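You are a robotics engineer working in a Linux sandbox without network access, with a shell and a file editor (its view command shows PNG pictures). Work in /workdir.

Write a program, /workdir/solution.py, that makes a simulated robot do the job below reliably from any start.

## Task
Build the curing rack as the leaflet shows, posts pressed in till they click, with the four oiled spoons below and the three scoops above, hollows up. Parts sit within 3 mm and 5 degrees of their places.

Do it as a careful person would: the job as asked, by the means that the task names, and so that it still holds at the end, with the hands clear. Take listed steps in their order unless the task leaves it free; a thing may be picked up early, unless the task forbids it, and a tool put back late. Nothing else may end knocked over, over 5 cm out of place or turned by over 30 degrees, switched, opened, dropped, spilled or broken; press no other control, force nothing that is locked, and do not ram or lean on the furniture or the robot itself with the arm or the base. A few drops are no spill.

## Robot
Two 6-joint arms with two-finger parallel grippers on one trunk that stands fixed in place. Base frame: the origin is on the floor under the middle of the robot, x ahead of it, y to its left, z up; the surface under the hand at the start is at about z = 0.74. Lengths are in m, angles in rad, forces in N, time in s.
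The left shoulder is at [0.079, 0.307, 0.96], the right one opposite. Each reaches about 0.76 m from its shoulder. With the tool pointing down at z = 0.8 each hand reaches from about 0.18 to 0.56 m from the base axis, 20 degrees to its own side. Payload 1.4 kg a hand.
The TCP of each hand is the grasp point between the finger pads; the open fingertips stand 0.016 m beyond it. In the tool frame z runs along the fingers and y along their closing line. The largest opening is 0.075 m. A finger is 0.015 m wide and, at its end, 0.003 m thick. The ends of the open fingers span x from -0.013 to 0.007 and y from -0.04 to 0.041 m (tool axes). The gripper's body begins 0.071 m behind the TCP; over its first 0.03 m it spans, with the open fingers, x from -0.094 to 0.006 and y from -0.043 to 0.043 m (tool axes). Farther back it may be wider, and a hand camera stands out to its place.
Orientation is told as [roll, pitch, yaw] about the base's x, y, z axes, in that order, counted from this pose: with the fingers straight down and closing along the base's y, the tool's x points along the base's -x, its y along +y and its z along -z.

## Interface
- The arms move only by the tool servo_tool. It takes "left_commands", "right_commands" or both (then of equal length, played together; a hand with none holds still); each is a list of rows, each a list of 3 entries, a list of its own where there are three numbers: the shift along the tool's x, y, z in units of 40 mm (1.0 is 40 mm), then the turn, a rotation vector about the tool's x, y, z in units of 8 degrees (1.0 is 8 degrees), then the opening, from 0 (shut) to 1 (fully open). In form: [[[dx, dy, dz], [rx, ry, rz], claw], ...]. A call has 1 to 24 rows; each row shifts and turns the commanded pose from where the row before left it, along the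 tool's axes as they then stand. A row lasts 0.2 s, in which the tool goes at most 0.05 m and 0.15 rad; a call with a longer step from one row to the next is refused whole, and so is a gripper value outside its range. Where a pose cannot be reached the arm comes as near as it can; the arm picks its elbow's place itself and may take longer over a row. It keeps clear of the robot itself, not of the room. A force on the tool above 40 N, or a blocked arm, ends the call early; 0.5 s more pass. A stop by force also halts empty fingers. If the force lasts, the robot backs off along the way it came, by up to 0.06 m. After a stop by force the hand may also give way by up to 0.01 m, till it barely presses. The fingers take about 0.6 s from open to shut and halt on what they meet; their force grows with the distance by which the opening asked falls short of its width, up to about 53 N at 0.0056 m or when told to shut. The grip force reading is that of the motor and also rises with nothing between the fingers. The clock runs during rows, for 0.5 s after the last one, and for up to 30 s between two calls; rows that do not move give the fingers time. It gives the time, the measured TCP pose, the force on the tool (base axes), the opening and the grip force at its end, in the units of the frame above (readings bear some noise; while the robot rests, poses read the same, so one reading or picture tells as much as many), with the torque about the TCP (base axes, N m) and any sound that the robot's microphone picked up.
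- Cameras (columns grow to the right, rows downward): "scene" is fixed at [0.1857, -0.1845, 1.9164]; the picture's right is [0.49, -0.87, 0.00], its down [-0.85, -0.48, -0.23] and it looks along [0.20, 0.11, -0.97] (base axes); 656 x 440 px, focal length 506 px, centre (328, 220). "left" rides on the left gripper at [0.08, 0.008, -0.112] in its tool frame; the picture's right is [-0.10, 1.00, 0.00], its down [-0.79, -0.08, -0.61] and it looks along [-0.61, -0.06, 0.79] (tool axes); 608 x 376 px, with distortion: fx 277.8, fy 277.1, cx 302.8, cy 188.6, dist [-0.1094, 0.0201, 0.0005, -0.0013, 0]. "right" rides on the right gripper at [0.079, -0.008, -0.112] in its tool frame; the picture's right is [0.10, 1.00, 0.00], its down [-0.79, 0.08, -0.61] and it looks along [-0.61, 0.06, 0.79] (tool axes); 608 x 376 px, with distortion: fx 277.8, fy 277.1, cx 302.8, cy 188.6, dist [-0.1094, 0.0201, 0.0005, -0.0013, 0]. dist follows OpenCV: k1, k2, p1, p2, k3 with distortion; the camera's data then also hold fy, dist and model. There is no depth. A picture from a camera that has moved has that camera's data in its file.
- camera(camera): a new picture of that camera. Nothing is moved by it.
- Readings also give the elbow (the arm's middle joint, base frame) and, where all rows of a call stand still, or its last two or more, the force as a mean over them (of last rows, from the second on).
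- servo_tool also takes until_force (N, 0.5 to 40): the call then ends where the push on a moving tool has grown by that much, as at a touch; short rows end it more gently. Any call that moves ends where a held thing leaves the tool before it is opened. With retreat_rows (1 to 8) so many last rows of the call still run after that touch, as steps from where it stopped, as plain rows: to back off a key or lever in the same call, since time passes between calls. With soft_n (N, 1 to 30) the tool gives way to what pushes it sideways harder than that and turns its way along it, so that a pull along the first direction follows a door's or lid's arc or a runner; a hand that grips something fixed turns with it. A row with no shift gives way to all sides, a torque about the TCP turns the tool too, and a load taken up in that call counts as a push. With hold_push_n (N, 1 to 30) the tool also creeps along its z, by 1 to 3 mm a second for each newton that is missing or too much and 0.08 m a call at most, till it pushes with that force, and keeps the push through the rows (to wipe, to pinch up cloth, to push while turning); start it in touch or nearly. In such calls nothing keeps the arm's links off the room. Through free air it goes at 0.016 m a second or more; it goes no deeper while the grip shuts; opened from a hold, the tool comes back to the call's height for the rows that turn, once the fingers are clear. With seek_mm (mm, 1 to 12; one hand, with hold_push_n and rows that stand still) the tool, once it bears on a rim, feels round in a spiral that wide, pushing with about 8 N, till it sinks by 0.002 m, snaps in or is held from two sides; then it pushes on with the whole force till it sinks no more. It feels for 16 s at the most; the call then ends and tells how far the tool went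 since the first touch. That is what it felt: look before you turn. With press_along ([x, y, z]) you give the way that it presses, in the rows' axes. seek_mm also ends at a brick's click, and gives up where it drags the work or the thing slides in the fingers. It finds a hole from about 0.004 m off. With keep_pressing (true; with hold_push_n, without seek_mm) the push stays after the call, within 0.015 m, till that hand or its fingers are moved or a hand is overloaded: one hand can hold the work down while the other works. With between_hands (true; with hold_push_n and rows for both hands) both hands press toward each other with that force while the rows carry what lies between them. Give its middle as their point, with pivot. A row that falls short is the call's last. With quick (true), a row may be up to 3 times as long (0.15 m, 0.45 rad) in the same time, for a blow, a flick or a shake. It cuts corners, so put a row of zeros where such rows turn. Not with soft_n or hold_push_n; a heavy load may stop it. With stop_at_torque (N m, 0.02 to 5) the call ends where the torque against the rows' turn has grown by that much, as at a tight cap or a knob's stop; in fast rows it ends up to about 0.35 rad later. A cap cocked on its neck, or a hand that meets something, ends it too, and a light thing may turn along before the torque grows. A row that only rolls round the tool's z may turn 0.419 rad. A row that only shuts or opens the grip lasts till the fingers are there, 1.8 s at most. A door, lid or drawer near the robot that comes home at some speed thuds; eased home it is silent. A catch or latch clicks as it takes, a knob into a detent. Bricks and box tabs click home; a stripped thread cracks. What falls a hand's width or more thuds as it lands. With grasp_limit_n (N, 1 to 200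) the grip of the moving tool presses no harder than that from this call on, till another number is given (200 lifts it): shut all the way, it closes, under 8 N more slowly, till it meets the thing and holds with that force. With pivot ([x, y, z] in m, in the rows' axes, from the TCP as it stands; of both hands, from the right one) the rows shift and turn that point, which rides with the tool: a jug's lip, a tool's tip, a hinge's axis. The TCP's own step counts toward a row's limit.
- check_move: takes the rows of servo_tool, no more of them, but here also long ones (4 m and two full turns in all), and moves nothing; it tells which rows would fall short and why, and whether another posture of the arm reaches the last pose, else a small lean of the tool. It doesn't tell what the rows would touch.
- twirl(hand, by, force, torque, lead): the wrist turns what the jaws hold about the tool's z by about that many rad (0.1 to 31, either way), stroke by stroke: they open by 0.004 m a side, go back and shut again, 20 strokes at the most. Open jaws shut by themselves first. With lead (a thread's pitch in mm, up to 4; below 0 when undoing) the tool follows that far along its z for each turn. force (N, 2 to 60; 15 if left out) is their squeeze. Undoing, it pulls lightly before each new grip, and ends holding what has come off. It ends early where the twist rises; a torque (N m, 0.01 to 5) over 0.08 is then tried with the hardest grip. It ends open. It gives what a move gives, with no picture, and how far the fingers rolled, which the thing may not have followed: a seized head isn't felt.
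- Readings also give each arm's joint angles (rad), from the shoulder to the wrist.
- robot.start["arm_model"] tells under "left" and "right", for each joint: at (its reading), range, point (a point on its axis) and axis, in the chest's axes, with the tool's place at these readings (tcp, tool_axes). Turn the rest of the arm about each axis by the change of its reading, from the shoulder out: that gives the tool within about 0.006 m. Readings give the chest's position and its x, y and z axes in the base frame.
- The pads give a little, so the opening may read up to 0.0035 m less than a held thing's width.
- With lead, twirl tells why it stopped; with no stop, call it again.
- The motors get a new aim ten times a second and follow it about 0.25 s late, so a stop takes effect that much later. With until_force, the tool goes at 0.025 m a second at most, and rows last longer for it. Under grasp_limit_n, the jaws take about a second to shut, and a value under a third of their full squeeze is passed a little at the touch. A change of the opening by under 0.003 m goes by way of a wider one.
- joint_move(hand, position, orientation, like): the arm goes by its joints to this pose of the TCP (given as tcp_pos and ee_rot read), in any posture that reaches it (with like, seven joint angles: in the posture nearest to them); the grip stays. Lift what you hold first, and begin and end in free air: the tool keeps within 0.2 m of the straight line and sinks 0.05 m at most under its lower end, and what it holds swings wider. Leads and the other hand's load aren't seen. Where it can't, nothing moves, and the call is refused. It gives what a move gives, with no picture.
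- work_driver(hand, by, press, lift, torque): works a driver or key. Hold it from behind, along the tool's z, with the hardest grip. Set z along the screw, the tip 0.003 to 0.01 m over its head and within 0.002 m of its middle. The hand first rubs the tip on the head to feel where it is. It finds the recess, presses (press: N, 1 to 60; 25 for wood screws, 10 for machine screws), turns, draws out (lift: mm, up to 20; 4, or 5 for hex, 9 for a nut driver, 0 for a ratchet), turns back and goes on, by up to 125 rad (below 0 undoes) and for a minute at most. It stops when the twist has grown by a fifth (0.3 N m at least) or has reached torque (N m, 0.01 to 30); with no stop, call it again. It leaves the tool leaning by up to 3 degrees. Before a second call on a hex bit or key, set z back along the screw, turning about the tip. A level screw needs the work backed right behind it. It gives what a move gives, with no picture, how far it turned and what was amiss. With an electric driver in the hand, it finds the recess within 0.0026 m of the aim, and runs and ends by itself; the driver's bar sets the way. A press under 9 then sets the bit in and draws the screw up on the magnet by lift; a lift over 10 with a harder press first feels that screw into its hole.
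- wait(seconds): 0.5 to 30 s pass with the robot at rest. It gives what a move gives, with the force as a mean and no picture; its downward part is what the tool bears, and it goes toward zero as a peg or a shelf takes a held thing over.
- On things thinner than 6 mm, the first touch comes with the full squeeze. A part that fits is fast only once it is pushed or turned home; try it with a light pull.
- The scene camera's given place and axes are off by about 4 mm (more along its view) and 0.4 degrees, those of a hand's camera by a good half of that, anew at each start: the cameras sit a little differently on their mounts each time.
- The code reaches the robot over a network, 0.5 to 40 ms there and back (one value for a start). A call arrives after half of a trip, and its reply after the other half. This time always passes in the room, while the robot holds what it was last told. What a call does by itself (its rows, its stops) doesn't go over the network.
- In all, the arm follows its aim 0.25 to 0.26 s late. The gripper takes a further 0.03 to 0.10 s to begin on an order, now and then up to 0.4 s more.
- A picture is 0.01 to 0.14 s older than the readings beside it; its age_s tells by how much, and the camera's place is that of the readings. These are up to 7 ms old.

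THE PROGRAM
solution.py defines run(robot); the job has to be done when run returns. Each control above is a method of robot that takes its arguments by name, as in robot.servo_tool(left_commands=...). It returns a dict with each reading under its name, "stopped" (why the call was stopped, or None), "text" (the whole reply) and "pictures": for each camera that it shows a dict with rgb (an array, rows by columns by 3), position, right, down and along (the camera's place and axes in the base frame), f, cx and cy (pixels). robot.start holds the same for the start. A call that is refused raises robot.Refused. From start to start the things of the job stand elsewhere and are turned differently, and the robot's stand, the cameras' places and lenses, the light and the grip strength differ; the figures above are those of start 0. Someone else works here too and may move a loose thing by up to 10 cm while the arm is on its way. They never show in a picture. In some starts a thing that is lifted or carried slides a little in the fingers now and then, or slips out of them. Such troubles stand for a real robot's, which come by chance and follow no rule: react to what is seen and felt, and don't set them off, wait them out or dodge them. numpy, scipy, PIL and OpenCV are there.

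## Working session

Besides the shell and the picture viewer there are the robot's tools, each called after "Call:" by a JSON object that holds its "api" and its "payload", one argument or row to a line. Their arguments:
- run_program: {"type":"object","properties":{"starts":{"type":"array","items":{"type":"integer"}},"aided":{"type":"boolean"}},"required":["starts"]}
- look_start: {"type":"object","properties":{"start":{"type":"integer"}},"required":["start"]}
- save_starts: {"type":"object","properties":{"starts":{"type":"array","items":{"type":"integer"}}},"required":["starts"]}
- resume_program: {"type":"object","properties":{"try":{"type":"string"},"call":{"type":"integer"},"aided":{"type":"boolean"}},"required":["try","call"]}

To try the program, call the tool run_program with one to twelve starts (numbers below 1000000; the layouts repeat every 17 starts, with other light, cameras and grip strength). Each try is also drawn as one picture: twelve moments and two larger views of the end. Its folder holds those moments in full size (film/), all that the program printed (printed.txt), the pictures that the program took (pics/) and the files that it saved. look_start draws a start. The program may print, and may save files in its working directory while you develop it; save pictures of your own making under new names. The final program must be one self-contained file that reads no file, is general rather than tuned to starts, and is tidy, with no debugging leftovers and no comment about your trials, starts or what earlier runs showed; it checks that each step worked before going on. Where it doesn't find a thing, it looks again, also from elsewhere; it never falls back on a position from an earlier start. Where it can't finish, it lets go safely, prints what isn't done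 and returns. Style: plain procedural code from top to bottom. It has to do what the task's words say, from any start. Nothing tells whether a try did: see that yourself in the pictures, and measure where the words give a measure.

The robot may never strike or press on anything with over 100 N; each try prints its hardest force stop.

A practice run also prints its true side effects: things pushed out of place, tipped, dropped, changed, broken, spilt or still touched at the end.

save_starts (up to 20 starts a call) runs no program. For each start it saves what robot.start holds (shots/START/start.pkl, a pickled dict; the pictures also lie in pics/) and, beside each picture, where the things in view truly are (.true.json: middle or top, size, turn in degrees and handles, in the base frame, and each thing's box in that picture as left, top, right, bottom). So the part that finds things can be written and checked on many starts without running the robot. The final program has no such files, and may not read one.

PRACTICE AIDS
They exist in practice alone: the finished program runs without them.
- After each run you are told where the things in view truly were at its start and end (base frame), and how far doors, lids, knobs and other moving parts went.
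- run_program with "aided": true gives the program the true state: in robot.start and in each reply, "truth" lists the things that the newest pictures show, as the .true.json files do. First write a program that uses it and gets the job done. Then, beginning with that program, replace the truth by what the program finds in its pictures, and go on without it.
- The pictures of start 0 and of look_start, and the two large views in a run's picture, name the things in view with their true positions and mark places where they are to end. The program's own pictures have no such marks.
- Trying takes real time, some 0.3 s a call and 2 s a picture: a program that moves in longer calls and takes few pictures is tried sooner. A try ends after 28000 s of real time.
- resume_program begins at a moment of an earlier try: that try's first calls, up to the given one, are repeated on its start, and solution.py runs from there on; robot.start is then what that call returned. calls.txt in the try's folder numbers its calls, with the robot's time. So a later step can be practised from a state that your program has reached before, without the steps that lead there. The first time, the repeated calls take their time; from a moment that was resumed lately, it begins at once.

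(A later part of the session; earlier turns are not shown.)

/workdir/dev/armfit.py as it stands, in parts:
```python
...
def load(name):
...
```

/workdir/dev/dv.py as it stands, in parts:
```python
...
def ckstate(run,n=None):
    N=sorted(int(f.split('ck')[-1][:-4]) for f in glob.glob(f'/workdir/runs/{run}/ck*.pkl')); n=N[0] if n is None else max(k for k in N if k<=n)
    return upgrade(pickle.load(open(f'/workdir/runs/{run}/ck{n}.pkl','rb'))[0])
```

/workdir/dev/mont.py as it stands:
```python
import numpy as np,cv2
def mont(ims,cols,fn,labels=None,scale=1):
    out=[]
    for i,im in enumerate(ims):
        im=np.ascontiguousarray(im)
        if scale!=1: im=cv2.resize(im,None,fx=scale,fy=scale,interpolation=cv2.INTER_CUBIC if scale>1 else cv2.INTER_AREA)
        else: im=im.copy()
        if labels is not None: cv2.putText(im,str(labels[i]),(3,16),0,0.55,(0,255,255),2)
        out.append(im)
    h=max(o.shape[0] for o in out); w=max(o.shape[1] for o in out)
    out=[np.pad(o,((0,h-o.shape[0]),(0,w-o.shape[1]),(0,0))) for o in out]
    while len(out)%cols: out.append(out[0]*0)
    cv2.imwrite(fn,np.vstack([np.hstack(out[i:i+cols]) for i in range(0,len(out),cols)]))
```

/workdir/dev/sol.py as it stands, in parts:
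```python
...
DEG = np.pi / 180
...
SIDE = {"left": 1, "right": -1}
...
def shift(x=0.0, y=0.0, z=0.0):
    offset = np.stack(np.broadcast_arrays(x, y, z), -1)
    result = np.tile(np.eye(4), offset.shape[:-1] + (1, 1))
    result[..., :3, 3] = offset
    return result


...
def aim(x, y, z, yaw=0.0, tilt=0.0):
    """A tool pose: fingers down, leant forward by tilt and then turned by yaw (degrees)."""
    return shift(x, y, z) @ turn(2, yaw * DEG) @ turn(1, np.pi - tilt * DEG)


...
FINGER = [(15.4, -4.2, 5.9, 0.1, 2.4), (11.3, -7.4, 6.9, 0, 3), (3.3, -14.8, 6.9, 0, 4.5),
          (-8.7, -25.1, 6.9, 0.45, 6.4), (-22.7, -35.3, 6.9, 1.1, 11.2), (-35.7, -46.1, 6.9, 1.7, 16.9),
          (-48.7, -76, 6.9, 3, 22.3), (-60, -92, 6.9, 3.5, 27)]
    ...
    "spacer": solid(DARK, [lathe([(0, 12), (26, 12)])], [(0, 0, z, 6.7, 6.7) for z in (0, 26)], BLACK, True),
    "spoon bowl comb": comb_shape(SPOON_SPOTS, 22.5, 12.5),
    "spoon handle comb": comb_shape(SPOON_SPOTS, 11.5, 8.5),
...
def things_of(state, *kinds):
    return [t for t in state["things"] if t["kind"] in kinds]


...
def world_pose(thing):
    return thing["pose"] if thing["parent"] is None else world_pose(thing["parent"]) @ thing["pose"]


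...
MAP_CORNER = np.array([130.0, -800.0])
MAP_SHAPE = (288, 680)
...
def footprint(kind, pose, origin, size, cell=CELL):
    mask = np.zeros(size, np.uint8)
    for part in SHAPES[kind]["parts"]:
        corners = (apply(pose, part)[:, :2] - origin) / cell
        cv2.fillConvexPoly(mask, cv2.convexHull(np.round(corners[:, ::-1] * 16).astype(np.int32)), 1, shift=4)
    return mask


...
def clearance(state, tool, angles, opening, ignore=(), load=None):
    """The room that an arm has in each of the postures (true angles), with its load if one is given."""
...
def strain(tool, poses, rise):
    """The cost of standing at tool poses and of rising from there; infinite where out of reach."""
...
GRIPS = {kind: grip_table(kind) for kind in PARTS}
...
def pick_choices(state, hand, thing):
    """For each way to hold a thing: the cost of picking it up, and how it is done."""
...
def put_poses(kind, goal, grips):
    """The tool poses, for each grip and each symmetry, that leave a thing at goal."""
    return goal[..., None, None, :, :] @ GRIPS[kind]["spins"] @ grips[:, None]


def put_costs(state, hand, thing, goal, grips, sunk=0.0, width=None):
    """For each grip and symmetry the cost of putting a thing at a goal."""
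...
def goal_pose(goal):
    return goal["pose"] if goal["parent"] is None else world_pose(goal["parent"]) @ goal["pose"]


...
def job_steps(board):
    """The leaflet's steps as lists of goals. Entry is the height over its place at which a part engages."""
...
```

```bash
cd /workdir; sed -n '/^\[152 /,/^\[334 /p' runs/019_start118/trace.txt | cut -c1-190
```

```text
[152 242s]   look right tool [ 0.8  0.1  0.7 -0.1  0.1  0.1] post [-0.  -0.   0.1 -0.7 -0.3  0. ] board [-0.4 -0.   0.  -0.  -0.   0. ]
[152 242s]  put True post board [122.  39.   6.] off [0.6 0.8] fast
[152 242s] PLAN post [122. -39.   6.] right at [ 461.9 -507.2   89.1] tilt 10 pinch [ 0.  0. 76.] w 18.0 cost 0.1 skew 0 roll -0
[154 249s]   travel right [ 462.  -507.1  135.6] True err [ 0.6 -0.7  2.8]
[155 249s]   look right tool [ 1.1 -0.1 -0.2 -0.1  0.2  0.2] post [ 0.2  0.2 -0.   0.1  0.2 -0. ]
[156 250s]     slide [ 462.4 -507.5  130.7] err [-0.   0.2  2.4] [ 0.  -0.1  0.4] F [ 0.8 -1.1  2.9]
[157 253s]     slide [ 462.4 -507.6   89.2] err [ 1.3 -0.2 -0.4] [ 0.1 -0.2  0.2] F [-0.1  0.1  2.8]
[158 253s]   look right tool [-0.4 -0.7 -0.9  0.  -0.1  0.1] post [ 0.1  0.  -0.2  0.   0.1 -0. ]
[158 253s]     settle [ 0.9 -0.9  0.6] -> [ 0.9 -0.9  0.6] [-0.1 -0.2 -0.4] n 0 e1.21
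[159 254s]     claw 0 -> 10.7
[160 255s]     slide [ 463.5 -507.8   92.1] err [ 0.1  0.1 -2.4] [ 0.  -0.1 -0. ] F [ 8.7 -4.7  1.7]
[161 257s]     slide [ 463.5 -507.8  123.3] err [ 1.6  0.1 -7.5] [ 0.  -0.3 -0.1] F [ 0.3 -1.1 -3.2]
[162 257s]   look right tool [ 0.4 -1.1  0.7  0.2  0.1  0. ] post [-0.5  0.4 -0.1  0.2  0.4 -0. ]
[162 257s]  pick True
[164 263s]   travel right [ 433.1 -178.3  113.7] True err [ 1.6 -0.8  0.6]
[165 263s]   look right tool [-0.2  0.6 -0.2  0.1 -0.1  0. ] post [ 0.4  0.  -0.  -0.1 -0.3  0. ] board [ 0.3 -0.1 -0.   0.  -0.  -0. ]
[171 271s]     settle [ 1.5 -0.4 10.8] -> [ 0.  -0.1 -0.5] [-0.1  0.1  0. ] n 6 e1.60
[172 271s]   look right tool [ 0.6  0.3  0.7 -0.   0.2  0. ] post [-0.1  0.1  0.   0.1 -0.   0. ] board [-0.1 -0.1 -0.   0.   0.   0. ]
[172 271s]  line_up True
[176 277s]     lower [-0.5 -0.1 10.8] -> [-3.1 -0.9  5.1] [-0.3  1.1  0.1] F [-4.7 -0.8 19.3]
[177 277s]   look right tool [-0.4  0.1 -2.   0.1 -0.2  0. ] post [ 0.1 -0.  -0.  -0.1 -0.1  0. ] board [-0.  0. -0.  0. -0. -0.]
[177 277s]    feel 9.7 of 12 [ 2.4 -1.1  9.7 -0.5 -1.   0.2]
[178 277s]   look right tool [-0.9 -0.   3.3  0.1 -0.   0. ]
[179 279s]     slide [ 433.7 -178.    95.4] err [ 0.6  0.4 -4.4] [ 0.   0.1 -0.3] F [6.5 1.7 4.5]
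[180 280s]     slide [ 433.7 -178.   107.4] err [  3.2   1.1 -10.1] [ 0.4 -0.1 -0.5] F [-0.6 -0.9 -6.3]
[181 280s]   look right tool [ 1.8 -1.3 -1.   0.1  0.3  0. ] post [-0.7  0.6 -0.6  0.4  0.5  0.1] board [ 0.7  2.4  0.   0.  -0.   0.9]
[186 287s]     settle [-1.9 -0.1 -2.1] -> [0.2 0.4 0.6] [-0.6 -0.6 -0.4] n 5 e1.58
[187 287s]   look right tool [-0.3 -0.5 -0.8 -0.  -0.1  0.1] post [-0.1  0.1 -0.3  0.1  0.1  0.1] board [-0.   2.1  0.1  0.  -0.   0.7]
[189 290s]     settle [-2.9  0.5  1.1] -> [-0.4 -0.1  0.7] [-0.6 -0.9 -1.2] n 2 e1.57
[190 290s]   look right tool [-0.2  0.5 -0.3 -0.1 -0.  -0.1] post [-0.1  0.1 -0.2  0.1  0.1  0. ] board [-0.9  1.5  0.1  0.  -0.   0.5]
[191 292s]     settle [-2.7 -0.1  0.7] -> [-0.1  0.3  0.7] [-0.6 -1.1 -1. ] n 1 e1.56
[192 292s]   look right tool [ 0.2 -0.3 -0.   0.   0.   0.1] post [-0.1  0.  -0.1  0.   0.   0.1] board [-0.6  1.4  0.1  0.  -0.   0.4]
[195 296s]     settle [-2.5 -0.3  0.5] -> [-0.2  0.1  0.5] [-0.7 -0.9  0.2] n 3 e1.54
[196 296s]   look right tool [-0.  -0.6 -0.2  0.  -0.   0.1] post [-0.   0.1 -0.1  0.   0.   0.1] board [-0.2  1.3  0.   0.  -0.   0.5]
[199 300s]     settle [-2.2 -0.4  0.5] -> [ 0.2 -0.  -0.4] [-0.8 -1.  -0.2] n 3 e1.53
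[199 300s]  line_up False
[199 300s]  engage False
[199 300s]  plug False
[199 300s]  put False post board [122. -39.   6.] off [15.6  1.3] 
[201 304s]   travel right [ 447.6 -178.   111.1] True err [0.7 1.1 0.5]
[202 304s]   look right tool [ 0.7 -0.8 -0.4  0.1  0.1  0.3] post [ 1.1 -0.8 -0.9 -0.2 -0.3  0. ] board [ 1.3  2.5  0.1 -0.  -0.   0.9]
[210 316s]     settle [-4.5  0.9  9.8] -> [0.2 0.2 1.1] [-0.2 -0.2  0.3] n 8 e1.49
[211 316s]   look right tool [ 0.1  0.7  0.6 -0.   0.1 -0.1] post [-0.1  0.1 -0.2  0.1  0.   0. ] board [ 0.1  0.1 -0.1 -0.   0.1 -0. ]
[211 316s]  line_up True
[215 321s]     lower [-0.4  0.6 12.4] -> [-3.  -1.1  6.9] [-0.8  0.8  0.4] F [-4.8 -0.7 19.2]
[216 321s]   look right tool [-0.5  0.5 -2.6  0.2 -0.   0.1] post [ 0.1 -0.  -0.1 -0.  -0.1  0. ] board [ 0.  0. -0. -0.  0.  0.]
[216 321s]    feel 11.4 of 12 [ 1.1 -2.2 11.4 -0.5 -0.8  0.6]
[217 321s]   look right tool [-0.5  0.2 -2.2  0.1 -0.1  0. ]
[218 323s]     slide [ 452.  -180.8   99.8] err [ 1.2 -0.6 -5. ] [ 0.3  0.6 -0.1] F [5.5 2.  7.4]
[219 325s]     slide [ 452.  -180.8  111.7] err [  2.9  -0.6 -10.1] [ 0.2  0.6 -0.1] F [-2.4 -0.2 -5.4]
[220 325s]   look right tool [ 1.   1.1  2.3 -0.2  0.3 -0.1] post [-1.7  1.   0.2  0.8  1.2  0. ] board [-1.5  1.5  0.1  0.  -0.1  0.4]
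[222 328s]     settle [ 0.1 -1.1 -4.5] -> [ 0.2  0.2 -0.5] [ 0.4 -0.3 -0.1] n 2 e1.48
[223 328s]   look right tool [ 0.8 -0.7  0.4  0.   0.1  0.1] post [-0. -0. -0. -0.  0.  0.] board [-0.6  0.   0.   0.  -0.1  0.1]
[225 330s]     settle [-0.  -1.4 -1.1] -> [-0.3 -0.4  0.8] [ 0.5 -0.3 -0.1] n 2 e1.48
[226 330s]   look right tool [ 0.4 -0.7 -0.1  0.   0.   0.1] post [-0.1  0.  -0.   0.   0.1  0. ] board [-0.4  0.   0.   0.  -0.1  0.1]
[236 344s]     settle [-0.1 -1.5  0.6] -> [ 0.2 -0.2 -0.8] [ 0.4 -0.4  0. ] n 10 e1.47
[237 344s]   look right tool [-0.3  0.2 -0.4 -0.  -0.  -0.1] post [ 0.1 -0.  -0.  -0.  -0.   0. ] board [-2.   0.7  0.   0.  -0.1 -0. ]
[240 348s]     settle [-0.4 -1.9 -0.5] -> [ 0.1 -0.3  0.8] [ 0.4 -0.1  0.3] n 3 e1.45
[241 348s]   look right tool [ 0.3 -1.1 -0.4  0.1 -0.   0.1] post [-0. -0. -0. -0. -0.  0.] board [-0.5  0.3 -0.  -0.  -0.1  0.1]
[243 351s]     settle [ 0.2 -1.8  1. ] -> [-0.6 -0.  -0.1] [ 0.3 -0.1  0.3] n 2 e1.45
[243 351s]  line_up False
[243 351s]  engage False
[243 351s]  plug False
[243 351s]  put False post board [122. -39.   6.] off [16.   0.3] 
[245 356s]   travel right [ 455.9 -176.4  114.3] True err [ 1.  -0.7 -0.2]
[246 356s]   look right tool [ 0.5  0.5 -0.3 -0.   0.  -0.2] post [-1.8  1.2  0.   0.7  1.  -0. ] board [ 0.8 -2.9 -0.  -0.   0.  -1.1]
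[257 371s]     settle [ 8.1 -0.5 10.1] -> [1.8 0.9 1.1] [-0.4 -0.5 -0.3] n 11 e1.46
[258 371s]   look right tool [-0.3 -1.2  0.5  0.2 -0.   0.2] post [-0.2  0.1 -0.1 -0.   0.1 -0. ] board [-0.2 -0.1 -0.  -0.   0.   0.1]
[268 384s]     settle [ 2.1 -0.8  0.6] -> [0.2 0.1 0.2] [-0.6 -0.2 -0.8] n 10 e1.45
[269 384s]   look right tool [-0.2  0.3 -0.5 -0.1 -0.  -0. ] post [-0.   0.1 -0.1 -0.  -0.1 -0. ] board [ 0.  0. -0. -0.  0. -0.]
[269 384s]  line_up True
[272 388s]     lower [ 0.5  0.5 12.6] -> [-1.8  0.3  6.2] [-0.9  0.4 -0.7] F [ 4.4  0.9 14. ]
[273 388s]   look right tool [-0.6 -1.  -1.4  0.  -0.1  0.1] post [-0.1  0.1 -0.1  0.  -0.   0. ] board [-0.  0. -0. -0.  0. -0.]
[273 388s]    feel 9.9 of 12 [ 1.4 -1.   9.9  0.7 -0.7 -0.6]
[274 388s]   look right tool [-0.6 -0.8 -1.1  0.1 -0.1  0.1]
[275 390s]     slide [ 449.7 -176.3  100.5] err [ 0.3 -1.2 -0.3] [0.7 0.1 0.7] F [5.1 2.  9.3]
[276 392s]     slide [ 449.7 -176.3  112.5] err [ 2.7  0.2 -6.2] [ 0.4 -0.3  0.6] F [ 4.   1.6 -2.8]
[277 392s]   look right tool [ 1.4  0.4  1.6  0.1  0.2 -0.1] post [ 0.2 -0.1  0.2 -0.1 -0.  -0. ] board [ 0. -0.  0.  0.  0.  0.]
[283 400s]     settle [1.5 0.4 0.2] -> [ 0.2 -0.4  0.6] [-0.4  0.3 -0.8] n 6 e1.44
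[284 400s]   look right tool [-0.3  0.4 -0.4 -0.  -0.1 -0.1] post [-0.  -0.  -0.1 -0.1 -0.  -0. ] board [ 0.  0. -0. -0.  0. -0.]
[284 400s]  line_up True
[289 407s]     lower [ 0.7 -0.1 13. ] -> [-0.3 -0.3  4.8] [-0.3  0.1 -0.6] F [ 2.3  0.3 20.7]
[290 407s]   look right tool [-0.6 -0.  -2.5  0.  -0.3  0.1] post [-0.1  0.  -0.1 -0.   0.   0. ] board [ 0. -0. -0. -0.  0. -0.]
[290 407s]    feel 8.8 of 12 [-0.   0.1  8.8  0.2 -0.2 -0.5]
[290 407s]  engage True
[291 408s]     slide [ 449.7 -176.4   91.4] err [-0.7  0.8  5.1] [ 0.2 -0.2  0.2] F [ 0.9  0.8 24.1]
[292 408s]   look right tool [-1.5 -0.5 -3.1 -0.1 -0.3  0.1] post [ 0.  0. -0. -0. -0.  0.] board [ 0. -0. -0.  0.  0.  0.]
[292 408s]    feel 8.1 of 12 [ 0.2 -0.5  8.1  0.3  0.1 -0.2]
[292 408s]  plug True
[293 410s]     claw 20.7 -> 20.7
[294 411s]     slide [ 449.  -175.8   88.3] err [-0.2  0.8 -5. ] [ 0.   0.1 -0.1] F [-2.  -0.9  2.8]
[295 413s]     slide [ 449.  -175.8  133.2] err [  0.4  -0.5 -10.9] [0.1 0.1 0. ] F [ 1.2  0.6 -3.9]
[296 413s]   look right tool [ 0.5 -0.4  0.7  0.1  0.1  0.1] post [ 0.5  0.2 -0.2 -0.2 -0.8  0. ] board [ 0.1 -0.   0.   0.   0.1 -0. ]
[296 413s]  put True post board [122. -39.   6.] off [2.8 0.8] 
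[296 413s] PLAN post [122. -39.   6.] right at [ 450.9 -177.1  102.7] tilt 9 pinch [ 0.  0. 88.] w 18.0 cost 1.0 skew 0 roll 0
[298 417s]   travel right [ 450.9 -177.1  137.3] True err [-0.2  0.3  1.5]
[299 417s]   look right tool [ 0.2 -0.8 -0.2  0.1  0.   0.2] post [-0.  0.  0.  0.  0. -0.]
[300 418s]     slide [ 450.9 -177.   132.3] err [2.3 1.  3. ] [-0.1 -0.5 -0.4] F [-0.2  0.1  3. ]
[301 420s]     slide [ 450.9 -177.   102.7] err [-1.7  0.9 -1.1] [-0.1  0.1 -0.5] F [ 0.2 -0.7  2.9]
[302 420s]   look right tool [-0.2 -0.9 -0.4  0.1 -0.   0.2] post [-0.  0.  0.  0. -0. -0.]
[302 420s]     settle [-1.3 -0.  -0.6] -> [-1.3 -0.  -0.6] [-0.1  0.1  0.3] n 0 e1.48
[303 422s]     claw 0 -> 0.0
[304 423s]     claw 28.0 -> 28.3
[305 424s]     slide [ 449.3 -177.2  102.7] err [-2.5 -0.1 -4.6] [-0.   0.3 -0.1] F [ 4.2  1.4 -1.7]
[306 426s]     slide [ 449.3 -177.2  140.7] err [-0.2  1.6 -6.2] [-0.1 -0.2 -0.3] F [ 0.3  0.3 -3.6]
[306 426s]  pick False
[306 426s] PLAN post [122. -39.   6.] right at [ 450.  -176.8  102.7] tilt 19 pinch [ 0.  0. 88.] w 18.0 cost 1.6 skew 0 roll -0
[308 430s]   travel right [ 450.  -176.6  137.3] True err [-0.9 -0.8 -1.7]
[309 430s]   look right tool [-0.2 -0.8  0.   0.1  0.   0. ] post [ 0.1  0.3 -0.3 -1.6 -1.3  0.1]
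[310 432s]     slide [ 452.8 -178.6  131.8] err [4.5 1.5 1.5] [ 0.1 -1.3  0.6] F [-8.  -1.3 -0.7]
[311 434s]     slide [ 452.8 -178.8  102.2] err [-4.5 -0.6  0.9] [0.5 0.9 0.1] F [-4.  -1.3  1.8]
[312 434s]   look right tool [ 0.2  0.7 -0.5 -0.  -0.  -0.1] post [-0.1  0.2 -0.1  0.1 -0.1 -0. ]
[314 436s]     settle [-5.   0.5  1.5] -> [-1.1 -0.5  0.3] [-0.2  0.7 -0.4] n 2 e1.65
[315 438s]     claw 0 -> 0.0
[316 439s]     claw 28.0 -> 27.9
[317 440s]     slide [ 454.  -178.9  105.3] err [-1.2 -0.2 -2.7] [-0.   0.1  0. ] F [-1.7 -0.3 -2.1]
[318 442s]     slide [ 454.  -178.9  143.4] err [ 4.4  0.4 -4.1] [-0.2 -0.4  0.1] F [ 0.3  0.3 -3.6]
[318 442s]  pick False
[318 442s] PLAN post [122. -39.   6.] right at [ 453.4 -179.9  102. ] tilt 19 pinch [ 0.  0. 88.] w 18.0 cost 1.4 skew 0 roll 2
[320 446s]   travel right [ 454.2 -181.3  136.6] True err [-2.1 -0.1  0.8]
[321 446s]   look right tool [ 0.6  0.6  0.2 -0.1  0.2  0. ] post [-0. -0.  0.  0. -0. -0.]
[322 448s]     slide [ 454.2 -181.1  131.6] err [ 0.5 -0.7  1.3] [ 0.1 -0.3 -0.1] F [1.9 1.5 1. ]
[323 450s]     slide [ 453.5 -179.9  101.9] err [1.  0.  2.8] [ 0.2 -0.4 -0.3] F [ 1.  -0.4  2.8]
[324 450s]   look right tool [ 0.1 -0.5 -0.8  0.1 -0.   0.1] post [-0.  0.  0. -0.  0.  0.]
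[325 452s]     settle [ 1.3 -0.6  3.4] -> [0.9 0.  0.1] [ 0.1 -0.5  0.2] n 1 e1.66
[326 453s]     claw 0 -> 0.0
[327 454s]     claw 28.0 -> 28.0
[328 455s]     slide [ 455.8 -179.3  105.2] err [ 2.   1.2 -2.1] [ 0.2 -0.3 -0.1] F [-7.5 -2.4  0.2]
[329 457s]     slide [ 455.8 -179.3  143.2] err [ 2.   0.9 -4.8] [ 0.  -0.2 -0.2] F [ 2.1  0.2 -3.1]
[329 457s]  pick False
[329 457s] PLAN post [122. -39.   6.] right at [ 453.5 -179.    90.1] tilt 8 pinch [ 0.  0. 76.] w 18.0 cost 0.7 skew 0 roll -1
[331 462s]   travel right [ 454.  -178.4  136.7] True err [0.  0.2 1.7]
[332 462s]   FORGET post [ 450.1 -177.7    8.6]
[332 462s]   look right tool [ 0.1  0.2 -0.3 -0.  -0.  -0.1] post [ 0.  0.  0. -0. -0. -0.]
[332 462s]  pick False
[334 466s]   travel right [ 470. -210.  190.] True err [-1.9  0.6  0.1]
```

```bash
cd /workdir/dev; cat tr.py; python tr.py 019_start118 164 200 "rack post" "drip board" 2>&1 | cut -c1-330 | head -70
```

```text
import sys,re
from dv import *
run,a,b=sys.argv[1],int(sys.argv[2]),int(sys.argv[3]); names=sys.argv[4:]
T={}
if names:
  for i,(n,kw,r) in enumerate(readlog(run)):
    if i>b: break
    if i>=a: T[i]=' '.join(f"<{t['centre'][0]*1000:.0f} {t['centre'][1]*1000:.0f} {t['centre'][2]*1000-740:.0f} y{t['yaw']:.0f} t{t['tilt']}>" for nm in names for t in r.get('truth',[]) if t['name']==nm)
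last=None
for l in open(f'/workdir/runs/{run}/trace.txt'):
    m=re.match(r'\[(\d+) (\d+)s\] (.*)',l)
    if m and a<=int(m[1])<=b:
        s=re.sub(r'\s+',' ',m[3]).replace('[ ','[').replace(' ]',']').replace('-0. ','0 ').replace('. ',' ').replace('-0.]','0]').replace('.]',']').replace('[0 0 0 0 0 0]','0')
        t=T.get(int(m[1]),''); print(m[1],s[:170],t if t!=last else ''); last=t
164  travel right [433.1 -178.3 113.7] True err [1.6 -0.8 0.6] <443 -171 82 y-135 t0> <480 -50 9 y-90 t0>
165  look right tool [-0.2 0.6 -0.2 0.1 -0.1 0] post [0.4 0 0 -0.1 -0.3 0] board [0.3 -0.1 0 0 0 0] 
171  settle [1.5 -0.4 10.8] -> [0 -0.1 -0.5] [-0.1 0.1 0] n 6 e1.60 <441 -171 69 y-135 t0> <480 -50 9 y-90 t0>
172  look right tool [0.6 0.3 0.7 0 0.2 0] post [-0.1 0.1 0 0.1 0 0] board [-0.1 -0.1 0 0 0 0] 
172  line_up True 
176  lower [-0.5 -0.1 10.8] -> [-3.1 -0.9 5.1] [-0.3 1.1 0.1] F [-4.7 -0.8 19.3] <439 -172 66 y-135 t1> <480 -50 9 y-90 t0>
177  look right tool [-0.4 0.1 -2 0.1 -0.2 0] post [0.1 0 0 -0.1 -0.1 0] board 0 
177  feel 9.7 of 12 [2.4 -1.1 9.7 -0.5 -1 0.2] 
178  look right tool [-0.9 0 3.3 0.1 0 0] <441 -172 60 y-135 t1> <480 -50 9 y-90 t0>
179  slide [433.7 -178 95.4] err [0.6 0.4 -4.4] [0 0.1 -0.3] F [6.5 1.7 4.5] <441 -172 60 y-135 t0> <480 -50 9 y-90 t0>
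180  slide [433.7 -178 107.4] err [3.2 1.1 -10.1] [0.4 -0.1 -0.5] F [-0.6 -0.9 -6.3] <443 -172 65 y-135 t1> <481 -50 12 y-90 t1>
181  look right tool [1.8 -1.3 -1 0.1 0.3 0] post [-0.7 0.6 -0.6 0.4 0.5 0.1] board [0.7 2.4 0 0 0 0.9] 
186  settle [-1.9 -0.1 -2.1] -> [0.2 0.4 0.6] [-0.6 -0.6 -0.4] n 5 e1.58 <445 -172 69 y-135 t1> <483 -50 13 y-89 t2>
187  look right tool [-0.3 -0.5 -0.8 0 -0.1 0.1] post [-0.1 0.1 -0.3 0.1 0.1 0.1] board [0 2.1 0.1 0 0 0.7] 
189  settle [-2.9 0.5 1.1] -> [-0.4 -0.1 0.7] [-0.6 -0.9 -1.2] n 2 e1.57 <448 -172 69 y-135 t1> <484 -49 13 y-89 t2>
190  look right tool [-0.2 0.5 -0.3 -0.1 0 -0.1] post [-0.1 0.1 -0.2 0.1 0.1 0] board [-0.9 1.5 0.1 0 0 0.5] 
191  settle [-2.7 -0.1 0.7] -> [-0.1 0.3 0.7] [-0.6 -1.1 -1] n 1 e1.56 <450 -171 68 y-135 t1> <486 -49 13 y-88 t2>
192  look right tool [0.2 -0.3 0 0 0 0.1] post [-0.1 0 -0.1 0 0 0.1] board [-0.6 1.4 0.1 0 0 0.4] 
195  settle [-2.5 -0.3 0.5] -> [-0.2 0.1 0.5] [-0.7 -0.9 0.2] n 3 e1.54 <453 -172 68 y-133 t1> <487 -49 13 y-88 t2>
196  look right tool [0 -0.6 -0.2 0 0 0.1] post [0 0.1 -0.1 0 0 0.1] board [-0.2 1.3 0 0 0 0.5] 
199  settle [-2.2 -0.4 0.5] -> [0.2 0 -0.4] [-0.8 -1 -0.2] n 3 e1.53 <455 -171 68 y-133 t1> <488 -49 12 y-87 t1>
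199  line_up False 
199  engage False 
199  plug False 
199  put False post board [122 -39 6] off [15.6 1.3]  
```

```bash
cd /workdir/dev; cat lk.py; python lk.py 019_start118 172 177 181 290 292 296
```

```text
import sys,cv2; from mont import mont
run=sys.argv[1]; ns=sys.argv[2:]
ims=[cv2.imread(f'../runs/{run}/lk/{n}.jpg') for n in ns]
mont(ims,2 if len(ns)<5 else 3,'../v/a.png',ns,1 if len(ns)<5 else .66)
```

View /workdir/v/a.png

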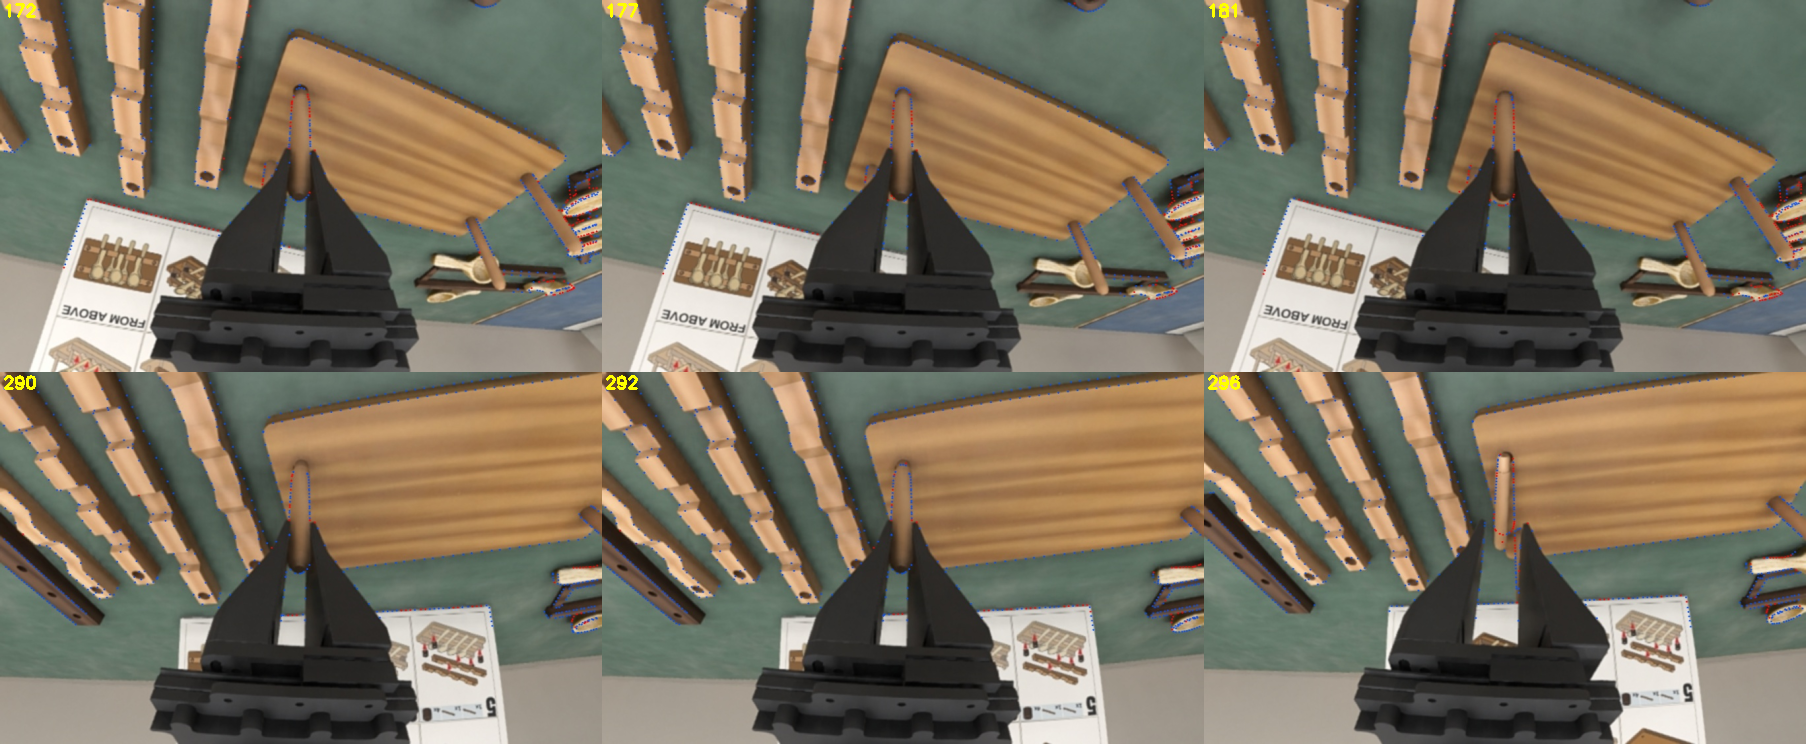

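```bash
cd /workdir/dev; python tr.py 019_start118 284 296 "rack post" | cut -c1-250; cat > t1.py <<'E'
from dv import *
for n in (242,289):
    st=ckstate('019_start114',n); t=things_of(st,'spoon bowl comb')[0]; g=job_steps(st['board'])[1][0]; G=GRIPS[t['kind']]
    print(n,world_pose(t)[:3,3],st['board']['pose'][:3,3], things_of(st,'leaflet')[0]['pose'][:3,3])
    for h in SIDE:
        pc=put_costs(st,h,t,g,G['poses']).min(1); pk=pick_choices(st,h,t)[0]
        P=put_poses(t['kind'],goal_pose(g),G['poses']); sc=strain(st['tools'][h],P,g['entry']+15)[1].min(1)
        for i in np.argsort(sc)[:8]:
            print(h,'x',G['centres'][i,0,3],'tilt',round(np.arccos(-G['poses'][i,2,2])/DEG),'strain',sc[i].round(1),'put',pc[i].round(1),'pick',pk[i].round(1))
        print(h,'best',np.sort(pc+G['costs'])[:4],np.sort(pc+pk)[:4])
E
python t1.py
```

```text
284  look right tool [-0.3 0.4 -0.4 0 -0.1 -0.1] post [0 0 -0.1 -0.1 0 0] board 0 <458 -169 72 y-163 t2>
284  line_up True 
289  lower [0.7 -0.1 13] -> [-0.3 -0.3 4.8] [-0.3 0.1 -0.6] F [2.3 0.3 20.7] <457 -169 66 y-163 t2>
290  look right tool [-0.6 0 -2.5 0 -0.3 0.1] post [-0.1 0 -0.1 0 0 0] board 0 
290  feel 8.8 of 12 [0 0.1 8.8 0.2 -0.2 -0.5] 
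290  engage True 
291  slide [449.7 -176.4 91.4] err [-0.7 0.8 5.1] [0.2 -0.2 0.2] F [0.9 0.8 24.1] <457 -169 66 y-162 t2>
292  look right tool [-1.5 -0.5 -3.1 -0.1 -0.3 0.1] post 0 board 0 
292  feel 8.1 of 12 [0.2 -0.5 8.1 0.3 0.1 -0.2] 
292  plug True 
293  claw 20.7 -> 20.7 <501 -179 24 y-99 t90>
294  slide [449 -175.8 88.3] err [-0.2 0.8 -5] [0 0.1 -0.1] F [-2 -0.9 2.8] 
295  slide [449 -175.8 133.2] err [0.4 -0.5 -10.9] [0.1 0.1 0] F [1.2 0.6 -3.9] 
296  look right tool [0.5 -0.4 0.7 0.1 0.1 0.1] post [0.5 0.2 -0.2 -0.2 -0.8 0] board [0.1 0 0 0 0.1 0] 
296  put True post board [122 -39 6] off [2.8 0.8]  
296 PLAN post [122 -39 6] right at [450.9 -177.1 102.7] tilt 9 pinch [0 0 88] w 18.0 cost 1.0 skew 0 roll 0 
242 [ 431.6  -200.21   -0.1 ] [521.67 -29.65   0.24] [696.69  54.52   3.2 ]
left x 100.0 tilt 25 strain 2.1 put inf pick inf
left x -100.0 tilt 45 strain 2.5 put inf pick inf
left x 80.0 tilt 25 strain 2.7 put inf pick 15.3
left x -80.0 tilt 45 strain 2.9 put inf pick 9.8
left x -60.0 tilt 45 strain 3.6 put inf pick 6.7
left x -100.0 tilt 20 strain inf put inf pick inf
left x -100.0 tilt 10 strain inf put inf pick inf
left x -100.0 tilt 0 strain inf put inf pick inf
left best [inf inf inf inf] [inf inf inf inf]
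right x 100.0 tilt 25 strain 1.2 put inf pick inf
right x 80.0 tilt 25 strain 1.3 put inf pick inf
right x 60.0 tilt 25 strain 1.5 put inf pick inf
right x 40.0 tilt 25 strain 1.8 put inf pick inf
right x -100.0 tilt 45 strain 1.9 put inf pick inf
right x -80.0 tilt 45 strain 1.9 put inf pick inf
right x -60.0 tilt 45 strain 2.0 put inf pick 5.6
right x -100.0 tilt 38 strain 2.1 put inf pick inf
right best [inf inf inf inf] [inf inf inf inf]
289 [521.82 -30.57  18.22] [521.84 -29.91   0.33] [696.64  54.51   3.23]
left x 100.0 tilt 25 strain 2.1 put inf pick inf
left x -100.0 tilt 45 strain 2.5 put inf pick inf
left x 80.0 tilt 25 strain 2.8 put inf pick inf
left x -80.0 tilt 45 strain 2.9 put inf pick inf
left x -60.0 tilt 45 strain 3.7 put inf pick inf
left x -100.0 tilt 20 strain inf put inf pick inf
left x -100.0 tilt 10 strain inf put inf pick inf
left x -100.0 tilt 0 strain inf put inf pick inf
left best [inf inf inf inf] [inf inf inf inf]
right x 100.0 tilt 25 strain 1.2 put inf pick inf
right x 80.0 tilt 25 strain 1.3 put inf pick inf
right x 60.0 tilt 25 strain 1.5 put inf pick inf
right x 40.0 tilt 25 strain 1.8 put inf pick inf
right x -100.0 tilt 45 strain 1.9 put inf pick inf
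right x -80.0 tilt 45 strain 1.9 put inf pick inf
right x -60.0 tilt 45 strain 2.0 put inf pick inf
right x -100.0 tilt 38 strain 2.1 put inf pick inf
right best [inf inf inf inf] [inf inf inf inf]
```

```bash
cd /workdir/dev; cat > t1.py <<'E'
from dv import *
st=ckstate('019_start114',289); t=things_of(st,'spoon bowl comb')[0]; g=job_steps(st['board'])[1][0]; G=GRIPS[t['kind']]
h='right'; T=st['tools'][h]
P=put_poses(t['kind'],goal_pose(g),G['poses']); A,S=strain(T,P,g['entry']+15)
for k in np.argsort(S.ravel())[:14]:
    i,j=divmod(k,2); a=A[i,j]
    if S[i,j]==np.inf: break
    ig=(t,st['tools']['left'])
    nof=dict(st,field=np.full_like(st['field'],100))
    print('x',G['centres'][i,0,3],'tilt',round(np.arccos(-G['poses'][i,2,2])/DEG),j,S[i,j].round(1),P[i,j,:3,3],np.array(clearance(st,T,a,29,ig)),'nofield',np.array(clearance(nof,T,a,29,ig)),a)
H=st['heights']; im=cv2.applyColorMap((H*.9).clip(0,255).astype('u1'),cv2.COLORMAP_JET); im[H==0]=40
im=cv2.resize(im,None,fx=2,fy=2,interpolation=cv2.INTER_NEAREST)
for t in st['things']:
    if t['slot'] is not None: cv2.drawContours(im,cv2.findContours(footprint(t['kind'],world_pose(t),MAP_CORNER,MAP_SHAPE),1,1)[0],-1,(255,0,255))
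cv2.imwrite('../v/a.png',cv2.resize(im[::-1,::-1],None,fx=2,fy=2))
E
python t1.py
```

```text
x 100.0 tilt 25 0 1.2 [ 560.71 -135.08   36.  ] [0.54 2.25] nofield [0.54 2.25] [ 0.11  1.2   0.97  0.95 -0.44  1.69]
x 80.0 tilt 25 0 1.3 [ 560.72 -115.08   36.01] [-12.8    2.27] nofield [-12.8    2.27] [ 0.15  1.2   0.96  0.94 -0.44  1.74]
x 60.0 tilt 25 0 1.5 [560.73 -95.08  36.03] [-12.18   2.28] nofield [-12.18   2.28] [ 0.19  1.21  0.94  0.93 -0.44  1.78]
x 40.0 tilt 25 0 1.8 [560.73 -75.08  36.04] [-17.14   2.29] nofield [-17.14   2.29] [ 0.23  1.23  0.9   0.93 -0.44  1.82]
x -100.0 tilt 45 1 1.9 [ 560.71 -136.66   35.48] [-2.69  2.72] nofield [-2.69  2.72] [ 0.15  1.15  1.01  0.86 -0.78 -1.35]
x -80.0 tilt 45 1 1.9 [ 560.72 -116.66   35.5 ] [-8.84  2.73] nofield [-8.84  2.73] [ 0.19  1.15  1.    0.82 -0.78 -1.3 ]
x -60.0 tilt 45 1 2.0 [560.73 -96.66  35.51] [-11.14   2.74] nofield [-11.14   2.74] [ 0.23  1.16  0.99  0.79 -0.77 -1.25]
x -100.0 tilt 38 1 2.1 [ 560.71 -135.58   36.18] [-5.4   2.72] nofield [-5.4   2.72] [ 0.19  1.15  0.96  0.91 -0.66 -1.33]
x -40.0 tilt 45 1 2.2 [560.74 -76.66  35.52] [-4.47  2.76] nofield [-4.47  2.76] [ 0.27  1.17  0.96  0.77 -0.76 -1.2 ]
x 20.0 tilt 25 0 2.2 [560.74 -55.08  36.05] [-17.94   2.31] nofield [-17.94   2.31] [ 0.26  1.25  0.86  0.93 -0.43  1.86]
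x 100.0 tilt 12 0 2.3 [ 560.71 -132.86   36.25] [-11.32   2.34] nofield [-11.32   2.34] [ 0.18  1.19  0.89  1.05 -0.22  1.75]
x -80.0 tilt 38 1 2.3 [ 560.72 -115.58   36.19] [-11.58   2.74] nofield [-11.58   2.74] [ 0.23  1.16  0.94  0.89 -0.65 -1.28]
x -20.0 tilt 45 1 2.5 [560.74 -56.66  35.54] [0.95 2.77] nofield [0.95 2.77] [ 0.3   1.19  0.93  0.75 -0.75 -1.15]
x -60.0 tilt 38 1 2.7 [560.72 -95.58  36.21] [-6.6   2.75] nofield [-6.6   2.75] [ 0.27  1.18  0.91  0.88 -0.65 -1.23]
```

View /workdir/v/a.png

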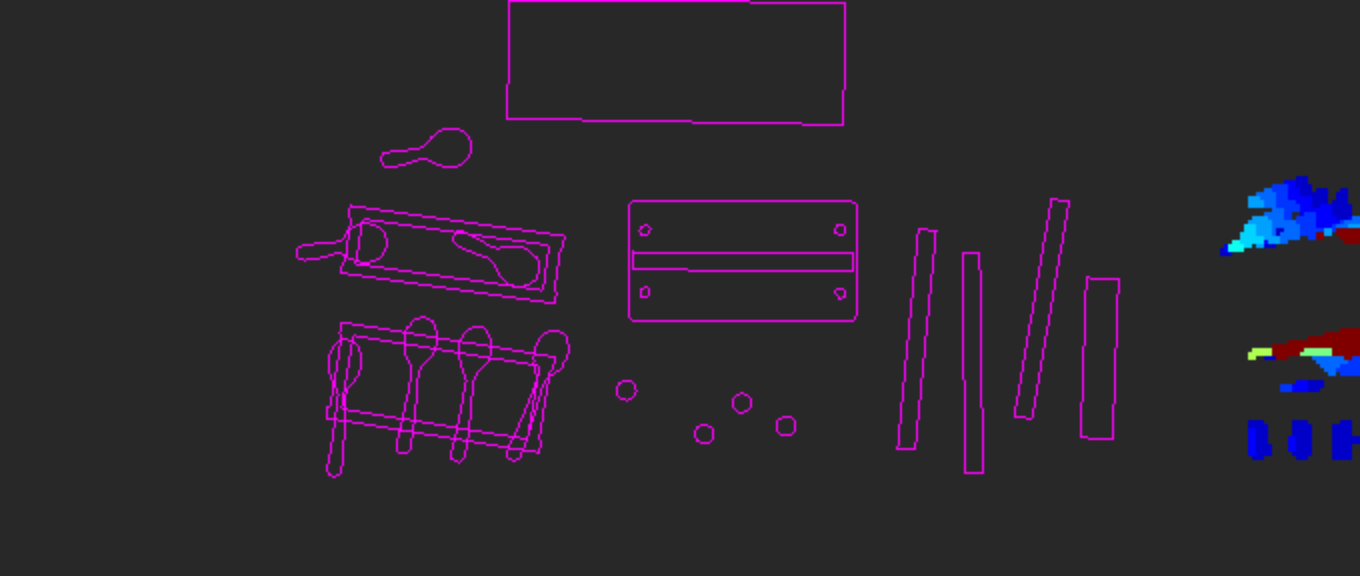

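```bash
cd /workdir/dev; cat > t1.py <<'E'
from dv import *
st=ckstate('019_start114',289); t=things_of(st,'spoon bowl comb')[0]; g=job_steps(st['board'])[1][0]
X=np.arange(-100,101,10); TL=np.arange(-40,66,5)
def grip(x,tilt):
    depth=(9-2-5*abs(np.sin(tilt*DEG)))/np.cos(tilt*DEG); return aim(x,0,9,0,tilt)@shift(-1,0,depth-FINGER[0][0])
G=np.array([grip(x,tl) for tl in TL for x in X]); B=st['board']['pose'].copy()
for dx in (0,10,20):
  st['board']['pose']=shift(dx)@B
  for h in ['right']:
    c=put_costs(st,h,t,g,G).reshape(len(TL),len(X),2).min(2)
    print(dx,h,'    ',' '.join(f'{x:4d}' for x in X))
    for tl,r in zip(TL,c):
        if r.min()<np.inf: print(f'{tl:12d}',' '.join(f'{v:4.0f}' if v<np.inf else '   .' for v in r))
E
python t1.py
```

```text
0 right      -100  -90  -80  -70  -60  -50  -40  -30  -20  -10    0   10   20   30   40   50   60   70   80   90  100
         -40    .    .    .    .    .    .    .    .    .    .    .    .    .    .    .    .    .    .    .    3    7
         -35    .    .    .    .    .    6   11    .    .    .    .    .    .    .    .    .    .    .    .    5    1
         -30    .    .    .    .    .    .    .    6    .    .    .    .    .    .    .    .    .    .    .    .    1
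          40    .    .    .    .    .    .    7    4    .    .    .    .    .    .    .    .    .    .    .    .    .
          45    .    .    .    .    .    .    .    5    .    .    .    .    .    .    .    .    .    .    .    .    .
          50    7    .    .    .    .    .    .    .    .    .    .    .    .    .    .    .    .    .    .    .    .
10 right      -100  -90  -80  -70  -60  -50  -40  -30  -20  -10    0   10   20   30   40   50   60   70   80   90  100
         -40    .    .    .    .    .    .    .    .    .    .    .    .    .    .    .    .    .    .    .    4    8
         -35    .    .    .    .    .    .    .    .    .    .    .    .    .    .    .    .    .    .    .    6    3
         -30    .    .    .    .    .    .    .    .    .    .    .    .    .    .    .    .    .    .    .    .    3
          50    7    .    .    .    .    .    .    .    .    .    .    .    .    .    .    .    .    .    .    .    .
20 right      -100  -90  -80  -70  -60  -50  -40  -30  -20  -10    0   10   20   30   40   50   60   70   80   90  100
         -40    .    .    .    .    .    .    .    .    .    .    .    .    .    .    .    .    .    .    .    8   13
         -35    .    .    .    .    .    .    .    .    .    .    .    .    .    .    .    .    .    .    .   11    7
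          55   12    .    .    .    .    .    .    .    .    .    .    .    .    .    .    .    .    .    .    .    .
```

```bash
cd /workdir; ls runs/019_start118 | grep -v "^ck"; ls runs/019_start118/film 2>/dev/null; python - <<'E'
import json,glob
for f in glob.glob('/workdir/shots/16/pics/*scene*.true.json'):
    d=json.load(open(f)); print(d.keys()); print({k:v for k,v in d.items() if k!='things'}); print(d['things'][0]); print(d['things'][-1])
E
```

```text
calls.txt
film
film.png
lk
log.pkl
pics
printed.txt
solution.py
trace.txt
00_0s.png
01_57s.png
02_134s.png
03_216s.png
04_332s.png
05_507s.png
06_826s.png
07_1016s.png
08_1252s.png
09_1542s.png
10_1897s.png
11_2255s.png
dict_keys(['time_s', 'things'])
{'time_s': 0.0}
{'name': 'drip board', 'centre': [0.48, -0.05, 0.749], 'size': [0.284, 0.15, 0.018], 'yaw': -90.0, 'tilt': 0, 'foot_top_z': [0.74, 0.758], 'box': [313, 204, 391, 261]}
{'name': 'oiled scoop', 'centre': [0.618, 0.166, 0.754], 'size': [0.114, 0.049, 0.02], 'yaw': 96.0, 'tilt': 43, 'foot_top_z': [0.727, 0.782], 'box': [230, 179, 273, 197]}
```

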